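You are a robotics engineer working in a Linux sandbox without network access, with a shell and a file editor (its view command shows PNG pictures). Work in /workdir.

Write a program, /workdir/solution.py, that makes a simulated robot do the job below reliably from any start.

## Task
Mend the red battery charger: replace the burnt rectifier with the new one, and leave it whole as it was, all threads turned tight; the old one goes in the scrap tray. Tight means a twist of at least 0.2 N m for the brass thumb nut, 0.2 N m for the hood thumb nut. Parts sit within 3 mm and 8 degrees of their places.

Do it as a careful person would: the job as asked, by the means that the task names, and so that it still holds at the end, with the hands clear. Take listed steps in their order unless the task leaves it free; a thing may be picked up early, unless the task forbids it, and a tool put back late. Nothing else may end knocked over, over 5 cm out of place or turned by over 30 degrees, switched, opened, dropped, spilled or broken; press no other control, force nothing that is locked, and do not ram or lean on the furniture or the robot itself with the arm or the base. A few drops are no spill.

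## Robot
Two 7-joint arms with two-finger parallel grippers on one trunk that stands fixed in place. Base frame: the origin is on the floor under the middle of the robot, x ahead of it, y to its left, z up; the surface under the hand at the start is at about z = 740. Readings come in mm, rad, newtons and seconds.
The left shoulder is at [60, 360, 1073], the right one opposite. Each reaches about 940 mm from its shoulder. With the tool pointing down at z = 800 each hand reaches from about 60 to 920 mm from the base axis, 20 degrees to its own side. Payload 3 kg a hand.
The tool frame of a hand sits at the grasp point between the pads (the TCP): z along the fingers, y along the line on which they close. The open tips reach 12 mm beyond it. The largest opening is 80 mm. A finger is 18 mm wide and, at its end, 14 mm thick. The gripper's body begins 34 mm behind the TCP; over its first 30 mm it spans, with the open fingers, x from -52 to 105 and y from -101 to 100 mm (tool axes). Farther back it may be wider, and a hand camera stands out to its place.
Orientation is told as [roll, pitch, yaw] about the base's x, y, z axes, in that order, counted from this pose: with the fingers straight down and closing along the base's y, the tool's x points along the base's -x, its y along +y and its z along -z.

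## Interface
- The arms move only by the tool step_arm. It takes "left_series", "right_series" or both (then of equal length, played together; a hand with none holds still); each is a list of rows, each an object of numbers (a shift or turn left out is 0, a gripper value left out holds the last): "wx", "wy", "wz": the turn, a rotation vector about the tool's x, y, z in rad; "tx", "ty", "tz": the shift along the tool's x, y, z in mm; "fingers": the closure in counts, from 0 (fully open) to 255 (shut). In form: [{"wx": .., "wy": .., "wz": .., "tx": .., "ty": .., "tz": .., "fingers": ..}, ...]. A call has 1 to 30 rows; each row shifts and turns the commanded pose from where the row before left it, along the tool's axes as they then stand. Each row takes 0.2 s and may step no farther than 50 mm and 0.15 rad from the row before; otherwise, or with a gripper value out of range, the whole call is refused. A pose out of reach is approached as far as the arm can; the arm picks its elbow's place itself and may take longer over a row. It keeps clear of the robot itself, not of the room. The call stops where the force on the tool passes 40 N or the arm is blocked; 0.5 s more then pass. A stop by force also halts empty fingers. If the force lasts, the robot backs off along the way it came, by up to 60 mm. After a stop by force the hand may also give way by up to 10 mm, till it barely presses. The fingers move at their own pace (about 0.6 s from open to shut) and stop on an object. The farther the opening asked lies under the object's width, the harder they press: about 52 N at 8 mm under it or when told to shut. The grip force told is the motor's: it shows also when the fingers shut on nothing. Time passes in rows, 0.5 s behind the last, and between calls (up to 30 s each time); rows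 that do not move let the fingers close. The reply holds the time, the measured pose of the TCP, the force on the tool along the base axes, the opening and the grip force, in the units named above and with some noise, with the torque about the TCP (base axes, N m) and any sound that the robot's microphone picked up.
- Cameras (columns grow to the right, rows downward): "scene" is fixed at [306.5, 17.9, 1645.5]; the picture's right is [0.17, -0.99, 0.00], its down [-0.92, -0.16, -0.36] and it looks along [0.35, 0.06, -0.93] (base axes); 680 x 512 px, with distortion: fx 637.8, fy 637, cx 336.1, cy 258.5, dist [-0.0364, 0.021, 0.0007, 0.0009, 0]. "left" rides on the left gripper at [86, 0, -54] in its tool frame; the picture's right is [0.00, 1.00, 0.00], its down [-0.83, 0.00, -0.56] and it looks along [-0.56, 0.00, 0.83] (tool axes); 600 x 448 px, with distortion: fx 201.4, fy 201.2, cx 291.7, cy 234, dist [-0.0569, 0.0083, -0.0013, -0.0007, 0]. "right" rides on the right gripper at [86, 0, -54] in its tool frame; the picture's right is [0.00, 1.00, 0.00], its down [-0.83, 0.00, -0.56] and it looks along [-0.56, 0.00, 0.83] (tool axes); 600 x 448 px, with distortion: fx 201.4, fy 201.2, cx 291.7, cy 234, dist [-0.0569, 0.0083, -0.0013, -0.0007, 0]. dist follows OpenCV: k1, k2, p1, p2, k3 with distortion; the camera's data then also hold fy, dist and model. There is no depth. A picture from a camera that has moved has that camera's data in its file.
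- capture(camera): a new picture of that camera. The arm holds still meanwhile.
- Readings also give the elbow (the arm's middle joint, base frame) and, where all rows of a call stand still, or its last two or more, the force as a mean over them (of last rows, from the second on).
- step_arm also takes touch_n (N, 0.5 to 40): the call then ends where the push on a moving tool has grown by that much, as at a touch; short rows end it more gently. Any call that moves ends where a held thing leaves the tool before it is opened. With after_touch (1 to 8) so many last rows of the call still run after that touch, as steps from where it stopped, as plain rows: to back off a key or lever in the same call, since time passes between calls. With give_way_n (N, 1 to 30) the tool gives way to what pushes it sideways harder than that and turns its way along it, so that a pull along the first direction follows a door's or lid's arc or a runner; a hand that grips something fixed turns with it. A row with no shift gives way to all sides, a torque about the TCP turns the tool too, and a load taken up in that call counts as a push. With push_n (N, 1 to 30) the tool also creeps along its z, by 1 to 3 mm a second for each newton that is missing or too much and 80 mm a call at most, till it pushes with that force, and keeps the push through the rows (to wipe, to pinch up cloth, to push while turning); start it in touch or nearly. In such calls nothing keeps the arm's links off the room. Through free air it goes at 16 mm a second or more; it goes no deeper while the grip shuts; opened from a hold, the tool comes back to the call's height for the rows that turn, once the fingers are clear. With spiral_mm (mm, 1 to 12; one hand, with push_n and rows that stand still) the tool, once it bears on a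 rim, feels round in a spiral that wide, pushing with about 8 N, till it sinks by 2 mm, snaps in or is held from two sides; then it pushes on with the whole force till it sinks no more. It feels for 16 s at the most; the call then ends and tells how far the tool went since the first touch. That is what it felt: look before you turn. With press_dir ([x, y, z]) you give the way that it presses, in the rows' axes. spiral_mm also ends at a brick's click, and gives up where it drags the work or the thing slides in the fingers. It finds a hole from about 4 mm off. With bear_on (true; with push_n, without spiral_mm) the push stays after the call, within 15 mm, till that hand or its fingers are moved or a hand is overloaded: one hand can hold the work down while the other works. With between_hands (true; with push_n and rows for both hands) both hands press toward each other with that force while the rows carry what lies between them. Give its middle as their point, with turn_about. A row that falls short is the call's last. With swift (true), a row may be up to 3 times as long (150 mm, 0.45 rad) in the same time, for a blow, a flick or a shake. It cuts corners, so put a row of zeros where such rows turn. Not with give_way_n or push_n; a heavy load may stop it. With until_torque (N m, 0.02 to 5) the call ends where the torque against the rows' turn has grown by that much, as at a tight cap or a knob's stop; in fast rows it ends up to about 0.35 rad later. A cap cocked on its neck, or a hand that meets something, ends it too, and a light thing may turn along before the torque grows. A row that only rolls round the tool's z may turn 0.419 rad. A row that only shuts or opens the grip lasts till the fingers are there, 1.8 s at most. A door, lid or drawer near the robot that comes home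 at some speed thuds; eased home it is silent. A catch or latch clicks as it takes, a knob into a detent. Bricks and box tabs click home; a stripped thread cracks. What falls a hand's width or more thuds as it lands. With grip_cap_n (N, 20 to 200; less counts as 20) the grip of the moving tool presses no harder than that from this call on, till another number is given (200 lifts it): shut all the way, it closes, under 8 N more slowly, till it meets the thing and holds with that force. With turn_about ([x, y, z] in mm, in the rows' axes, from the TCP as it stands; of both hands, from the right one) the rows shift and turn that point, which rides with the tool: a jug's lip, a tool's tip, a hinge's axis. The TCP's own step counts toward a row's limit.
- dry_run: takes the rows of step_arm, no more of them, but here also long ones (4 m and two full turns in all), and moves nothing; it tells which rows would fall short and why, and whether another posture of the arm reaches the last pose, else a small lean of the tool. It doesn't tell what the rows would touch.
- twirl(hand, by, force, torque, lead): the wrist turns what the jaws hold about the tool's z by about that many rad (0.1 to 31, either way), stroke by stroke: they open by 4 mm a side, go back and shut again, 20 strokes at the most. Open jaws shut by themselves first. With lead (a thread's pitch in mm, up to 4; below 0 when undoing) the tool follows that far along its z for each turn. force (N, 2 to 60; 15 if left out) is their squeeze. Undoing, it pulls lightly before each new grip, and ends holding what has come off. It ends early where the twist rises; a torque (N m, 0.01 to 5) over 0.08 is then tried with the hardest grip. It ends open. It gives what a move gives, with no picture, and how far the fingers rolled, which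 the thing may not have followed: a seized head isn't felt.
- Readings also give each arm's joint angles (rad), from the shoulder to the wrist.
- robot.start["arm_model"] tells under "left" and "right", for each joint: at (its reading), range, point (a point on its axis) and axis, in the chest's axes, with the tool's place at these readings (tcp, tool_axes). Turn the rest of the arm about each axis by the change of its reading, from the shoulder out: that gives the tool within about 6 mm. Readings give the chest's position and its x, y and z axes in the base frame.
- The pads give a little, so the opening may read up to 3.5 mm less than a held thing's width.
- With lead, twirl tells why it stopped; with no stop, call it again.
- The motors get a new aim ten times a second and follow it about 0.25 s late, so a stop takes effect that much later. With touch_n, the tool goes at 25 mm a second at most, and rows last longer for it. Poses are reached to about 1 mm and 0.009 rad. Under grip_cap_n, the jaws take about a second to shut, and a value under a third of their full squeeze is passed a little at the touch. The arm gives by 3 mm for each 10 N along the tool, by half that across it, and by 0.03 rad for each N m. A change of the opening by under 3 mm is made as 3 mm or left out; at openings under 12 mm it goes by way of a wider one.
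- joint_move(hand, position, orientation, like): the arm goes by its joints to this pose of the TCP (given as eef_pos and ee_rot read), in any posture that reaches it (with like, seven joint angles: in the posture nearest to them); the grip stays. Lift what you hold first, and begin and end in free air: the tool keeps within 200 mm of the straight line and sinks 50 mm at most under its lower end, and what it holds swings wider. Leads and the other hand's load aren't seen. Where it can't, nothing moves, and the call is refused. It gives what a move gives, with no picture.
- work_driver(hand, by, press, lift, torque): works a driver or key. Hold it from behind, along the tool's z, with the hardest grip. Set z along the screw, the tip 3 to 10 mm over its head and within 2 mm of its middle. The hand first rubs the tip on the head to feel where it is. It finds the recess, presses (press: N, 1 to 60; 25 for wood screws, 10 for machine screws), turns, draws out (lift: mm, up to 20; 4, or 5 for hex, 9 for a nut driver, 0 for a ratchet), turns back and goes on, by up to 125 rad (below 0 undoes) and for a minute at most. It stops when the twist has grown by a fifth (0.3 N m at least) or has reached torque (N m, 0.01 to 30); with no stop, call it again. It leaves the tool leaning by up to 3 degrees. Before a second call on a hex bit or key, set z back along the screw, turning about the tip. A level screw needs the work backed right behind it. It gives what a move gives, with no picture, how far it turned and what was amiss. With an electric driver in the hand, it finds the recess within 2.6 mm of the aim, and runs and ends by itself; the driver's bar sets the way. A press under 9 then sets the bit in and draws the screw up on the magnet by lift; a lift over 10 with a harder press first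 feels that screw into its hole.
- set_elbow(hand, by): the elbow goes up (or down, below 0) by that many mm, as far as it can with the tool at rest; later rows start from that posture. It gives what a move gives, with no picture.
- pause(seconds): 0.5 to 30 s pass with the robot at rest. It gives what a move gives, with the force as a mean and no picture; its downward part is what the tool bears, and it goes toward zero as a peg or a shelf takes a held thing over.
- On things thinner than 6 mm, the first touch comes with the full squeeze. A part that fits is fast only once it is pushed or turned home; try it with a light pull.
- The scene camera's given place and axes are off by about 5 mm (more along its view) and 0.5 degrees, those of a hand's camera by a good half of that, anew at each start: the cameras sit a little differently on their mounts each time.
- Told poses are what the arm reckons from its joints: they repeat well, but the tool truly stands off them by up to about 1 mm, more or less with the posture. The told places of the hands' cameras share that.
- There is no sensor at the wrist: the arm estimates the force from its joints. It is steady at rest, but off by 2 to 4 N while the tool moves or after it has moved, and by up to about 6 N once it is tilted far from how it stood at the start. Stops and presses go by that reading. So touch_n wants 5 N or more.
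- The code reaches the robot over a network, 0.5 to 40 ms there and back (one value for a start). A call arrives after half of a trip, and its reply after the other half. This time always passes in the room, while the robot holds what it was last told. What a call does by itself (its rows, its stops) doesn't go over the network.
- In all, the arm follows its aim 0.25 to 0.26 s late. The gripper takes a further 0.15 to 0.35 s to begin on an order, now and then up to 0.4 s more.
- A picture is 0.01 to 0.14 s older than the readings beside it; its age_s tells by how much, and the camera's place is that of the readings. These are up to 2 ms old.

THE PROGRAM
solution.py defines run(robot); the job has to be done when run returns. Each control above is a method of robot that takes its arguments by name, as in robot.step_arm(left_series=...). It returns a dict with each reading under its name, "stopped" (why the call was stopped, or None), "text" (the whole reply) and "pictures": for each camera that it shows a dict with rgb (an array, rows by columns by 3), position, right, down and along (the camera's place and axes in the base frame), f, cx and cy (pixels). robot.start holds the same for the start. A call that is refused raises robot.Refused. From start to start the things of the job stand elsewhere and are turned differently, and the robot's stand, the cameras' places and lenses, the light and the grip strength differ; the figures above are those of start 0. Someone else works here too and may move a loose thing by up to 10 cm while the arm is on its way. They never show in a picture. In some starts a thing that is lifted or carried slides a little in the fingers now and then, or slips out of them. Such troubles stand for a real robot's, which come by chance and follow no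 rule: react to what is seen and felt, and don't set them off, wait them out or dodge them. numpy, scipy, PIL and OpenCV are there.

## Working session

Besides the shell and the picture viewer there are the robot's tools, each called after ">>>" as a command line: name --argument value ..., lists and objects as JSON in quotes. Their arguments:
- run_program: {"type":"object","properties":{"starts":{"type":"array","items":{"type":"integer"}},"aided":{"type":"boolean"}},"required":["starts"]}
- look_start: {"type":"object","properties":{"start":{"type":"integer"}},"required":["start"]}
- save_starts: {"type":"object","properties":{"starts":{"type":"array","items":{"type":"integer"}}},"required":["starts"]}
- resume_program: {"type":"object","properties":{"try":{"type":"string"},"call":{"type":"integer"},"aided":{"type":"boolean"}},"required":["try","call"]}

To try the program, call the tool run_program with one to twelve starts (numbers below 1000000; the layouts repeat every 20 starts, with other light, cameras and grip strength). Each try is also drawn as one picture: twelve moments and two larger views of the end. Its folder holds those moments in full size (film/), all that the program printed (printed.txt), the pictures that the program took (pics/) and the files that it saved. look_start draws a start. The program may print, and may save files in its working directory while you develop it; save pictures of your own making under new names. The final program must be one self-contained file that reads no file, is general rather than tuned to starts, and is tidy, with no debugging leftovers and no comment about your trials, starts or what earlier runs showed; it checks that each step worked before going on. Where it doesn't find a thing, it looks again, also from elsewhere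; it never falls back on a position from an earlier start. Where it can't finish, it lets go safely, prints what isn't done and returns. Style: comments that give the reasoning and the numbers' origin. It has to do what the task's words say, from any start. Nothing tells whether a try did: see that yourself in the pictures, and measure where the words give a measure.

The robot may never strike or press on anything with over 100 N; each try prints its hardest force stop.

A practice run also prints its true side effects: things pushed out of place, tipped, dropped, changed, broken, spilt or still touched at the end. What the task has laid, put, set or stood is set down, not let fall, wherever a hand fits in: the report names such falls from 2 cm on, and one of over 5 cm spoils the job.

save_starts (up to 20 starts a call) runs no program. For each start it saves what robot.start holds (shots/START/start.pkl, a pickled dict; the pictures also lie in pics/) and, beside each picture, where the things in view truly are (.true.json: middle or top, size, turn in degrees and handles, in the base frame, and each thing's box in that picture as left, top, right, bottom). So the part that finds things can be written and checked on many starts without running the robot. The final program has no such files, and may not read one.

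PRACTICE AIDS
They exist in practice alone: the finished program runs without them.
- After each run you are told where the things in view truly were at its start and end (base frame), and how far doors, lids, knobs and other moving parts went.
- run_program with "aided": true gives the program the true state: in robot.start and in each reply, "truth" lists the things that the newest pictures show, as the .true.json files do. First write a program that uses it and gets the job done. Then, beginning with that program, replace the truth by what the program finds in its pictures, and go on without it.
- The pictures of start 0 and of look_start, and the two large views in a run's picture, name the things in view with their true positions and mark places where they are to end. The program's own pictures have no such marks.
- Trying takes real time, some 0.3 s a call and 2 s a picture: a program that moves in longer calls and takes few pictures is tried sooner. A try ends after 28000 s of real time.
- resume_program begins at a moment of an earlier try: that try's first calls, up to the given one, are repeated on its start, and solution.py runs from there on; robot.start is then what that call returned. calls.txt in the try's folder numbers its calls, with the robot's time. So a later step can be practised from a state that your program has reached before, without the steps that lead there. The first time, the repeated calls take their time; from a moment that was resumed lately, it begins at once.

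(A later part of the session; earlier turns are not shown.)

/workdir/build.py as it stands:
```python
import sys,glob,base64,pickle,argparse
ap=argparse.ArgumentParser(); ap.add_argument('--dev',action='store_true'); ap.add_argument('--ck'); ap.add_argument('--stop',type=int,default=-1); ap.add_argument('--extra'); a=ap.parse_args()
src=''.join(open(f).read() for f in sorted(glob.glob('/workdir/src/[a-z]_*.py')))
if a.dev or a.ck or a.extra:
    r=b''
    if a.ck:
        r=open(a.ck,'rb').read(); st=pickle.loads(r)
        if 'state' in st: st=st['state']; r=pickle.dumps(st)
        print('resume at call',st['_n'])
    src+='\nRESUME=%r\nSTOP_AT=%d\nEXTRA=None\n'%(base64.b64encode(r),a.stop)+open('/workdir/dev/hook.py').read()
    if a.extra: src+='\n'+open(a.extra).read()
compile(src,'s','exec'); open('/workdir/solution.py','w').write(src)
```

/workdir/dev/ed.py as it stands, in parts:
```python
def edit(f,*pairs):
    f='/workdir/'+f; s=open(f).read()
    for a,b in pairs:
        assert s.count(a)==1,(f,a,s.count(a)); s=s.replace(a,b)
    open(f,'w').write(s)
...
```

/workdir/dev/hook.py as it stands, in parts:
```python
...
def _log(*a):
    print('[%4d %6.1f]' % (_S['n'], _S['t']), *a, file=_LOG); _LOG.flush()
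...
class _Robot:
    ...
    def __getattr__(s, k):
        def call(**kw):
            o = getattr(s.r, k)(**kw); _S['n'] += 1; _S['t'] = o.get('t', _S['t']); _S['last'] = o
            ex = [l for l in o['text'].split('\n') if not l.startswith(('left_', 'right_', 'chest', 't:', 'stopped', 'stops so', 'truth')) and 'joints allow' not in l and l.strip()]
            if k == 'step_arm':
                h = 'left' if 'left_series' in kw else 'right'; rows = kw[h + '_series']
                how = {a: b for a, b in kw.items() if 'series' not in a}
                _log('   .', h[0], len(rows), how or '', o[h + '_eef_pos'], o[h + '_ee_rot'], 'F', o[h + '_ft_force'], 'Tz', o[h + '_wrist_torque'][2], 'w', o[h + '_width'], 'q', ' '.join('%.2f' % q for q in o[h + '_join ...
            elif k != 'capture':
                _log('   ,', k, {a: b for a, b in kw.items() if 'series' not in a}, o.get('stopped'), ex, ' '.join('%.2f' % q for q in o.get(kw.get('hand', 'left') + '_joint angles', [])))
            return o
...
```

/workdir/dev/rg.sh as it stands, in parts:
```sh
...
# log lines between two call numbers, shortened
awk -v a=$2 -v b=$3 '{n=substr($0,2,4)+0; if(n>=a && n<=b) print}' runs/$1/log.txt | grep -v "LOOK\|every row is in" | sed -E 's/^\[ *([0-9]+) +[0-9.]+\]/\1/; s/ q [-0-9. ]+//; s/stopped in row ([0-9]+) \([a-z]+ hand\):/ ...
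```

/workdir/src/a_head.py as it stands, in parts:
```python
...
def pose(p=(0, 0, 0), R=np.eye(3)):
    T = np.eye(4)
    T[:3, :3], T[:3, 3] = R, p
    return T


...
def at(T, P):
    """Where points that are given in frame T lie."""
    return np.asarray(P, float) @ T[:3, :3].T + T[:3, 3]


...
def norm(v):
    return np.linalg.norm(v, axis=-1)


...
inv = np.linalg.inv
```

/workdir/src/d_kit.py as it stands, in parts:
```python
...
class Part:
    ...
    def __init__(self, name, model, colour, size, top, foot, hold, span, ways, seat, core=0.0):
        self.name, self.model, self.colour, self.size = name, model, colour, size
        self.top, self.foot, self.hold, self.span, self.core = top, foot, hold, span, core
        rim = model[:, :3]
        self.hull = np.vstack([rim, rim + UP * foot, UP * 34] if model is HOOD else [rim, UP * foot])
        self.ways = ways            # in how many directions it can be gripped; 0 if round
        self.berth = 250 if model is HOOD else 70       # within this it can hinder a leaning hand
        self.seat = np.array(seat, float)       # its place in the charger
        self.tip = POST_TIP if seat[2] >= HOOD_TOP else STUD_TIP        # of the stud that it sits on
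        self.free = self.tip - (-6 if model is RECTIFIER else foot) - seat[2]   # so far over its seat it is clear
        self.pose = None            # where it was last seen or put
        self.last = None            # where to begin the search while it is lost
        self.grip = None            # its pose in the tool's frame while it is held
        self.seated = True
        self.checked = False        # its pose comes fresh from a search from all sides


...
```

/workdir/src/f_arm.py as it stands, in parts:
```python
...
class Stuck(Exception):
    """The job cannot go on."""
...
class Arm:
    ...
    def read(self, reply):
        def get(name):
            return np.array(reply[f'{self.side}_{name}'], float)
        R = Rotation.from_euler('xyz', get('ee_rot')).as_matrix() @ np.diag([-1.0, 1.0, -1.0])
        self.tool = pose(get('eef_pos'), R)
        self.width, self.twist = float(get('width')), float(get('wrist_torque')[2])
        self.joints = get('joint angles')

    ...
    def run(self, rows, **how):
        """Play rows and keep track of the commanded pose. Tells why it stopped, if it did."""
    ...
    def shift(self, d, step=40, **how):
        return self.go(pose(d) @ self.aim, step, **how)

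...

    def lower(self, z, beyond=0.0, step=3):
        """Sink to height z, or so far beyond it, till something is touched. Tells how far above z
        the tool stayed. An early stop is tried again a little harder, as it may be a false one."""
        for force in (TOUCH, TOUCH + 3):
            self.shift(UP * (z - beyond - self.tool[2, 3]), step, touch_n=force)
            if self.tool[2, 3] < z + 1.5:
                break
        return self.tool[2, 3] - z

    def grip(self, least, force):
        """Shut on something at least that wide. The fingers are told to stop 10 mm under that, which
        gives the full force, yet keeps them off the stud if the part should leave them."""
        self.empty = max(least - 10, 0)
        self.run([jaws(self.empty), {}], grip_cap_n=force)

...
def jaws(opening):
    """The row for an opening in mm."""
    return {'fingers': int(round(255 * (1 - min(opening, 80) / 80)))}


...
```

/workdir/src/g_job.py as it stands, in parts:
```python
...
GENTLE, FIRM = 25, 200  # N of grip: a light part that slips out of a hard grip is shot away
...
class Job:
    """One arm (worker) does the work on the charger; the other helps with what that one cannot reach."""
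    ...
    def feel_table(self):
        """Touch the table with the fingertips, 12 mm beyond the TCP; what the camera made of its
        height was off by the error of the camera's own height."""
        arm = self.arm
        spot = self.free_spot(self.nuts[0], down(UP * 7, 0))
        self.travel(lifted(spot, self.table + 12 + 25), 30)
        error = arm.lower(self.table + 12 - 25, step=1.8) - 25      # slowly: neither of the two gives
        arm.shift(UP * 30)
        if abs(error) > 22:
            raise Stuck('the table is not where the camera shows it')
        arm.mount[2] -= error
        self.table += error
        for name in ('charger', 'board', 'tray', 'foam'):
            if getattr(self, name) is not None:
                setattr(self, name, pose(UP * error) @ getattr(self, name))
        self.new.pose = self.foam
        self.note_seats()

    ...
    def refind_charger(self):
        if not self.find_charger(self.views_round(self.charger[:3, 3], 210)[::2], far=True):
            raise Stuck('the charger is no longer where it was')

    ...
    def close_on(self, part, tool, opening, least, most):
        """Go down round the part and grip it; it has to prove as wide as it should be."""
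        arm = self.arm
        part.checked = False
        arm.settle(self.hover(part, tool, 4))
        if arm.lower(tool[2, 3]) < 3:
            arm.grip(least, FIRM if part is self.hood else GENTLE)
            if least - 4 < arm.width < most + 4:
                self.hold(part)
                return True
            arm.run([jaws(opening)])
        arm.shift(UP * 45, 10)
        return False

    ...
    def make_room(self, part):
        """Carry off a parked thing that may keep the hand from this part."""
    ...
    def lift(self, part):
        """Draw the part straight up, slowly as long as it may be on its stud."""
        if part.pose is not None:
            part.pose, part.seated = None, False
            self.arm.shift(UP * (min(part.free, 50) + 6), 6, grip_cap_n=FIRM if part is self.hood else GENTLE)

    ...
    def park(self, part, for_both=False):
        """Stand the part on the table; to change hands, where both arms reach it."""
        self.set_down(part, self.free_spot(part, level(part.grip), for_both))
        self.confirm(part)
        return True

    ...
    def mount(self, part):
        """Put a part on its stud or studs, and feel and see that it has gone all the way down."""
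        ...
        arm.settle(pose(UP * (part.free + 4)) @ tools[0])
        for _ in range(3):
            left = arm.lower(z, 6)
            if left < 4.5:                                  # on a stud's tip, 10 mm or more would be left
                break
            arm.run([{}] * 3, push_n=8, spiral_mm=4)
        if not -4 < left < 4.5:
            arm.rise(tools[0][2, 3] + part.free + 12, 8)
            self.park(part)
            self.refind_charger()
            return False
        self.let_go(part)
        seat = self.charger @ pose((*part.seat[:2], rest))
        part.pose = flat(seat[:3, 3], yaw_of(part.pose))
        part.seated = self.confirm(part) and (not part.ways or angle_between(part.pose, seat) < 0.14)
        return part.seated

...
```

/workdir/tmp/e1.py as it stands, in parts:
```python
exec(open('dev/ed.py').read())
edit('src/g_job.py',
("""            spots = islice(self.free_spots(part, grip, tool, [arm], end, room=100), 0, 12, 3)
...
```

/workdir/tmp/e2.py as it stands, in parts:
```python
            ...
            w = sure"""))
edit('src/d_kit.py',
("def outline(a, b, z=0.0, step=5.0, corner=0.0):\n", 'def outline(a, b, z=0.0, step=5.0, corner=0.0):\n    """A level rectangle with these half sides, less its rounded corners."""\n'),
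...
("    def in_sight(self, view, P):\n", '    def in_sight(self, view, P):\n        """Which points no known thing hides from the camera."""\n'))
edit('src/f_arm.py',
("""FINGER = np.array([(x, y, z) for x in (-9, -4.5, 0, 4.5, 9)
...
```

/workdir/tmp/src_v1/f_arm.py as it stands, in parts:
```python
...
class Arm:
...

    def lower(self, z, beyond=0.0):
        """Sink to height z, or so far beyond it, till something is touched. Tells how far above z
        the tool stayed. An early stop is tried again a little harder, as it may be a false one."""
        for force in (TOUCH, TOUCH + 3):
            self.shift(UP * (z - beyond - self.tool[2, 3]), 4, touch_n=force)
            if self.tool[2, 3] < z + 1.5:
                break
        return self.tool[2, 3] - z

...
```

```bash
cd /workdir && grep "LOOK" runs/028_start66/log.txt | head -3 | cut -c1-500; echo; grep -E "^\[ +(430|495|586|594) " runs/028_start66/log.txt | grep LOOK | cut -c1-500; echo; awk '{n=substr($0,2,4)+0; if(n>=583 && n<=592) print}' runs/028_start66/log.txt | grep -v LOOK | cut -c1-420; echo; grep -E "^\[ +(33[0-9]|34[0-9]|35[0-9]) " runs/026_start66/log.txt | grep LOOK | tail -2 | cut -c1-500; sed -n 1,3p runs/028_start66/calls.txt | cut -c1-200; grep -n "" runs/028_start66/calls.txt | sed -n '365,372p;390,395p' | cut -c1-200
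```

```text
[ 398  655.1] LOOK v0398 new 622,34,790 y0 t0 | heat sink 620,-20,764 y147 t163 | hood 354,71,797 y0 t0 | brass nut 474,-78,747 y166 t0 | hood nut 463,141,747 y167 t0 | hood nut 462,-11,747 y82 t0 | burnt 572,-116,763 y45 t0 | scrap tray 571,-114,759 y0 t0 | chassis 617,70,801 y0 t0 | repair board 623,51,750 y0 t0
[ 401  657.2] LOOK v0401 new 622,34,790 y0 t0 | hood 354,71,797 y0 t0 | brass nut 474,-78,747 y166 t0 | hood nut 463,141,747 y167 t0 | hood nut 462,-11,747 y82 t0 | burnt 572,-116,763 y45 t0 | chassis 617,70,801 y0 t0 | repair board 623,51,750 y0 t0 | scrap tray 571,-114,759 y0 t0
[ 404  659.3] LOOK v0404 new 622,34,790 y0 t0 | heat sink 620,-20,764 y147 t163 | hood 354,71,797 y0 t0 | brass nut 474,-78,747 y166 t0 | hood nut 463,141,747 y167 t0 | hood nut 462,-11,747 y82 t0 | burnt 572,-116,763 y45 t0 | chassis 617,70,801 y0 t0 | repair board 623,51,750 y0 t0 | scrap tray 571,-114,759 y0 t0

[ 430  691.0] LOOK v0430 new 622,34,790 y0 t0 | heat sink 620,-20,764 y147 t163 | hood 354,71,797 y0 t0 | brass nut 622,34,864 y174 t0 | hood nut 463,141,747 y167 t0 | hood nut 462,-11,747 y82 t0 | burnt 572,-116,763 y45 t0 | chassis 617,70,801 y0 t0 | repair board 623,51,750 y0 t0 | scrap tray 571,-114,759 y0 t0
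[ 495  819.8] LOOK v0495 new 622,34,790 y0 t0 | hood 621,70,921 y0 t0 | hood nut 463,141,747 y167 t0 | hood nut 462,-11,747 y82 t0 | chassis 617,70,801 y0 t0 | repair board 623,51,750 y0 t0 | scrap tray 571,-114,759 y0 t0
[ 586 1021.5] LOOK v0586 new 610,35,790 y-6 t0 | heat sink 603,-26,763 y144 t167 | hood 354,30,797 y-6 t0 | brass nut 610,34,827 y157 t0 | hood nut 463,141,747 y167 t0 | hood nut 462,-11,747 y82 t0 | burnt 571,-116,763 y45 t0 | chassis 609,71,801 y-7 t0 | scrap tray 570,-114,759 y0 t0 | repair board 623,51,750 y0 t0
[ 594 1033.6] LOOK v0594 new 610,35,790 y-6 t0 | hood 615,70,923 y-7 t0 | hood nut 463,141,747 y167 t0 | hood nut 462,-11,747 y82 t0 | chassis 609,71,801 y-7 t0 | repair board 623,51,750 y0 t0 | scrap tray 570,-114,759 y0 t0

[ 583 1017.4] < find_charger = True [615.1  69.2 740.5] y-6.8 t0.0
[ 583 1017.4] < mount hood = False 
[ 583 1017.4] > take hood left [353.9  29.4 849.5] y-96.3 t180.0
[ 584 1019.4]    . l 7  [616.7, 68.7, 950.0] [0.002, 0.011, -1.684] F [0.8, -0.5, 0.4] Tz -0.01 w 80.0 q 0.24 0.39 0.27 1.89 -0.14 0.89 -1.11  
[ 585 1021.5]    . l 7  [354.2, 28.7, 900.6] [0.003, 0.0, -1.679] F [0.8, -0.7, 1.3] Tz 0.06 w 37.8 q 0.39 -0.01 0.45 2.59 0.00 0.56 -0.83  
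[ 586 1021.5] < recognise hood = ([353.8  29.3 820.5] y-6.3 t0.0, 0.84) 
[ 587 1023.0]    . l 4  [354.0, 29.3, 870.8] [0.002, 0.0, -1.679] F [0.4, -1.5, 2.1] Tz 0.08 w 37.8 q 0.39 0.08 0.44 2.59 -0.08 0.47 -0.78  
[ 588 1025.1]    . l 8 {'touch_n': 6} [354.1, 29.9, 848.5] [0.002, 0.0, -1.681] F [-0.1, -0.7, 2.6] Tz -0.03 w 37.8 q 0.40 0.15 0.41 2.59 -0.15 0.41 -0.72  
[ 589 1026.3]    . l 2 {'grip_cap_n': 200} [354.1, 30.0, 848.8] [0.002, 0.0, -1.681] F [-0.4, 0.2, 2.5] Tz 0.11 w 13.8 q 0.40 0.15 0.41 2.59 -0.15 0.41 -0.73 STOP stopped in row 1 (left hand): the force on the tool passed its limit at 118 N (the readings are from after the 
[ 589 1026.3] < close_on hood = True 
[ 589 1026.3] < take hood = True 
[ 589 1026.3] > mount hood
[ 590 1028.9]    . l 10 {'grip_cap_n': 200} [354.1, 29.4, 905.4] [0.002, 0.0, -1.681] F [-0.9, -0.5, -4.2] Tz -0.13 w 13.8 q 0.39 -0.02 0.46 2.59 0.01 0.57 -0.85  
[ 591 1030.0]    . l 3  [353.8, 29.1, 975.9] [0.0, 0.0, -1.681] F [0.1, -1.0, -3.4] Tz 0.08 w 13.8 q 0.41 -0.19 0.44 2.54 0.12 0.78 -0.92  
[ 592 1032.9]    . l 12  [615.4, 70.0, 975.2] [-0.002, 0.002, -1.69] F [-1.7, 0.1, -2.4] Tz 0.03 w 13.8 q 0.24 0.34 0.27 1.87 -0.11 0.94 -1.14  

[ 354  612.9] LOOK v0354 new 622,35,790 y0 t0 | heat sink 622,34,810 y-1 t0 | hood 354,71,797 y0 t0 | brass nut 474,-79,747 y166 t0 | hood nut 463,141,747 y167 t0 | hood nut 462,-10,747 y77 t0 | burnt 571,-116,763 y44 t0 | chassis 617,70,801 y0 t0 | repair board 623,51,750 y0 t0 | scrap tray 571,-114,759 y0 t0
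[ 359  619.4] LOOK v0359 new 622,35,790 y0 t0 | hood 354,71,797 y0 t0 | brass nut 474,-79,747 y166 t0 | hood nut 463,141,747 y167 t0 | hood nut 462,-10,747 y77 t0 | burnt 571,-116,763 y44 t0 | scrap tray 571,-114,759 y0 t0 | repair board 623,51,750 y0 t0 | chassis 617,70,801 y0 t0
1 2.4 s step_arm
2 3.9 s step_arm
3 3.9 s capture
365:365 621.7 s step_arm
366:366 623.4 s step_arm
367:367 624.7 s step_arm
368:368 626.2 s step_arm
369:369 627.8 s step_arm
370:370 628.7 s step_arm
371:371 630.2 s step_arm
372:372 630.2 s capture
390:390 646.3 s step_arm
391:391 647.0 s step_arm
392:392 647.0 s capture
393:393 647.8 s step_arm
394:394 648.9 s step_arm
395:395 651.9 s joint_move
```

```bash
cd /workdir && grep -H "passed its limit" runs/0{19,2?}_*/log.txt | sed -E 's/runs\///; s/\/log.txt:\[ */ /; s/ q [-0-9. ]+//; s/stopped in row ([0-9]+) \([a-z]+ hand\): the force on the tool passed its limit at/r\1/; s/ \(the readings.*//; s/ \[-?[0-9.]+, -?[0-9.]+, -?[0-9.]+\] F \[[^]]*\] Tz [-0-9.]+//; s/  +/ /g' | cut -c1-140; echo; echo -n "hood grips: "; cat runs/0{19,2?}_*/log.txt | grep -c "close_on hood\|take hood = True"; for r in runs/02[4-7]_*; do echo -n "$(grep -c "< mount .* = False" $r/log.txt) "; done
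```

```text
020_start35 23 35.3] . r 10 {'touch_n': 6} [453.6, 0.4, 752.3] w 29.6 j7 -0.016 STOP r9 40 N
024_start53 79 159.9] . l 8 {'touch_n': 6} [462.9, 139.8, 754.1] w 23.5STOP r8 58 N
025_start46 187 329.0] . l 11 {'touch_n': 6} [401.2, -9.4, 754.2] w 23.5STOP r11 40 N
026_start74 19 25.5] . l 17 {'touch_n': 6} [462.4, 70.2, 752.4] w 30.3STOP r7 40 N
028_start66 589 1026.3] . l 2 {'grip_cap_n': 200} [354.1, 30.0, 848.8] w 13.8STOP r1 118 N

hood grips: 374
0 0 0 0 0 0 0 0 0 0 0 0 0 0 0 0 0 0 0 0 1 0 0 0 0 0 0 0 1 0 0 0 0 0 0 1 0 0 0 0 0 1 0 0 1 0 0 0 
```

```bash
cd /workdir && cat > tmp/e3.py <<'E'
exec(open('dev/ed.py').read())
edit('src/f_arm.py',
("def lower(self, z, beyond=0.0, step=3):","def lower(self, z, beyond=0.0):"),
("""        \"\"\"Sink to height z, or so far beyond it, till something is touched. Tells how far above z
        the tool stayed. An early stop is tried again a little harder, as it may be a false one.\"\"\"
""","""        \"\"\"Sink to height z, or so far beyond it, till something is touched; at 10 mm/s, since hard
        things meet with a jolt. Tells how far above z the tool stayed. An early stop is tried
        again a little harder, as it may be a false one.\"\"\"
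"""),
("self.tool[2, 3]), step, touch_n=force)","self.tool[2, 3]), 2, touch_n=force)"))
edit('src/g_job.py',
("error = arm.lower(self.table + 12 - 25, step=1.8) - 25      # slowly: neither of the two gives","error = arm.lower(self.table + 12 - 25) - 25"),
("            arm.grip(least, FIRM if part is self.hood else GENTLE)\n","            arm.grip(least, GENTLE)         # under a cap the jaws shut slowly and do not strike\n"),
("""        \"\"\"Draw the part straight up, slowly as long as it may be on its stud.\"\"\"
""","""        \"\"\"Draw the part straight up, slowly as long as it may be on its stud. The hood, at 0.4 kg,
        gets the full grip.\"\"\"
"""),
("""            self.park(part)
            self.refind_charger()
""","""            self.park(part)
            part.jams += 1
            if part.jams > 3:                               # more of this would only drag the charger about
                raise Stuck(f'the {part.name} does not go down on its seat')
            self.refind_charger()
"""))
edit('src/d_kit.py',
("""        self.seated = True
""","""        self.seated = True
        self.jams = 0               # how often it has not gone down its stud
"""))
edit('dev/hook.py',("'w', o[h + '_width'], 'q'","'w', o[h + '_width'], *(['G', o[h + '_grip_force']] if 'grip_cap_n' in kw else []), 'q'"))
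E
python tmp/e3.py && cat dev/x3.py > dev/x4.py && cat >> dev/x4.py <<'E'
def CHANCE(job,part): return 0.0 if part is job.old else 0.25
_EXTRA3=EXTRA
def EXTRA(job):
    _EXTRA3(job)
    st=dict(tray=False,room=False)
    ft=Job.find_tray
    def ft2(self,*a):
        r=ft(self,*a)
        if self.arm.load is self.old and not st['tray']:
            st['tray']=True; arm=self.arm; arm.load=None
            rng=np.random.default_rng(int(time.time()*1000)%2**31)
            arm.shift(np.r_[rng.uniform(-12,12,2),0]); arm.run([jaws(arm.width+5)]); arm.load=self.old
            _log('INJECT burnt rectifier at',arm.tool[:3,3],'rel',at(inv(job.charger),arm.tool[:3,3])); raise Dropped
        return r
    Job.find_tray=ft2
    li=Job.look_inside
    def li2(self):
        li(self)
        if int(self.arms[0].mount[0]*1e4)%2:
            _log('MAKE ROOM'); self.make_room(min(self.nuts,key=lambda n:norm(n.pose[:3,3]-self.hood.pose[:3,3])))
    Job.look_inside=li2
E
python build.py --extra dev/x4.py
```

```text
(no output)
```

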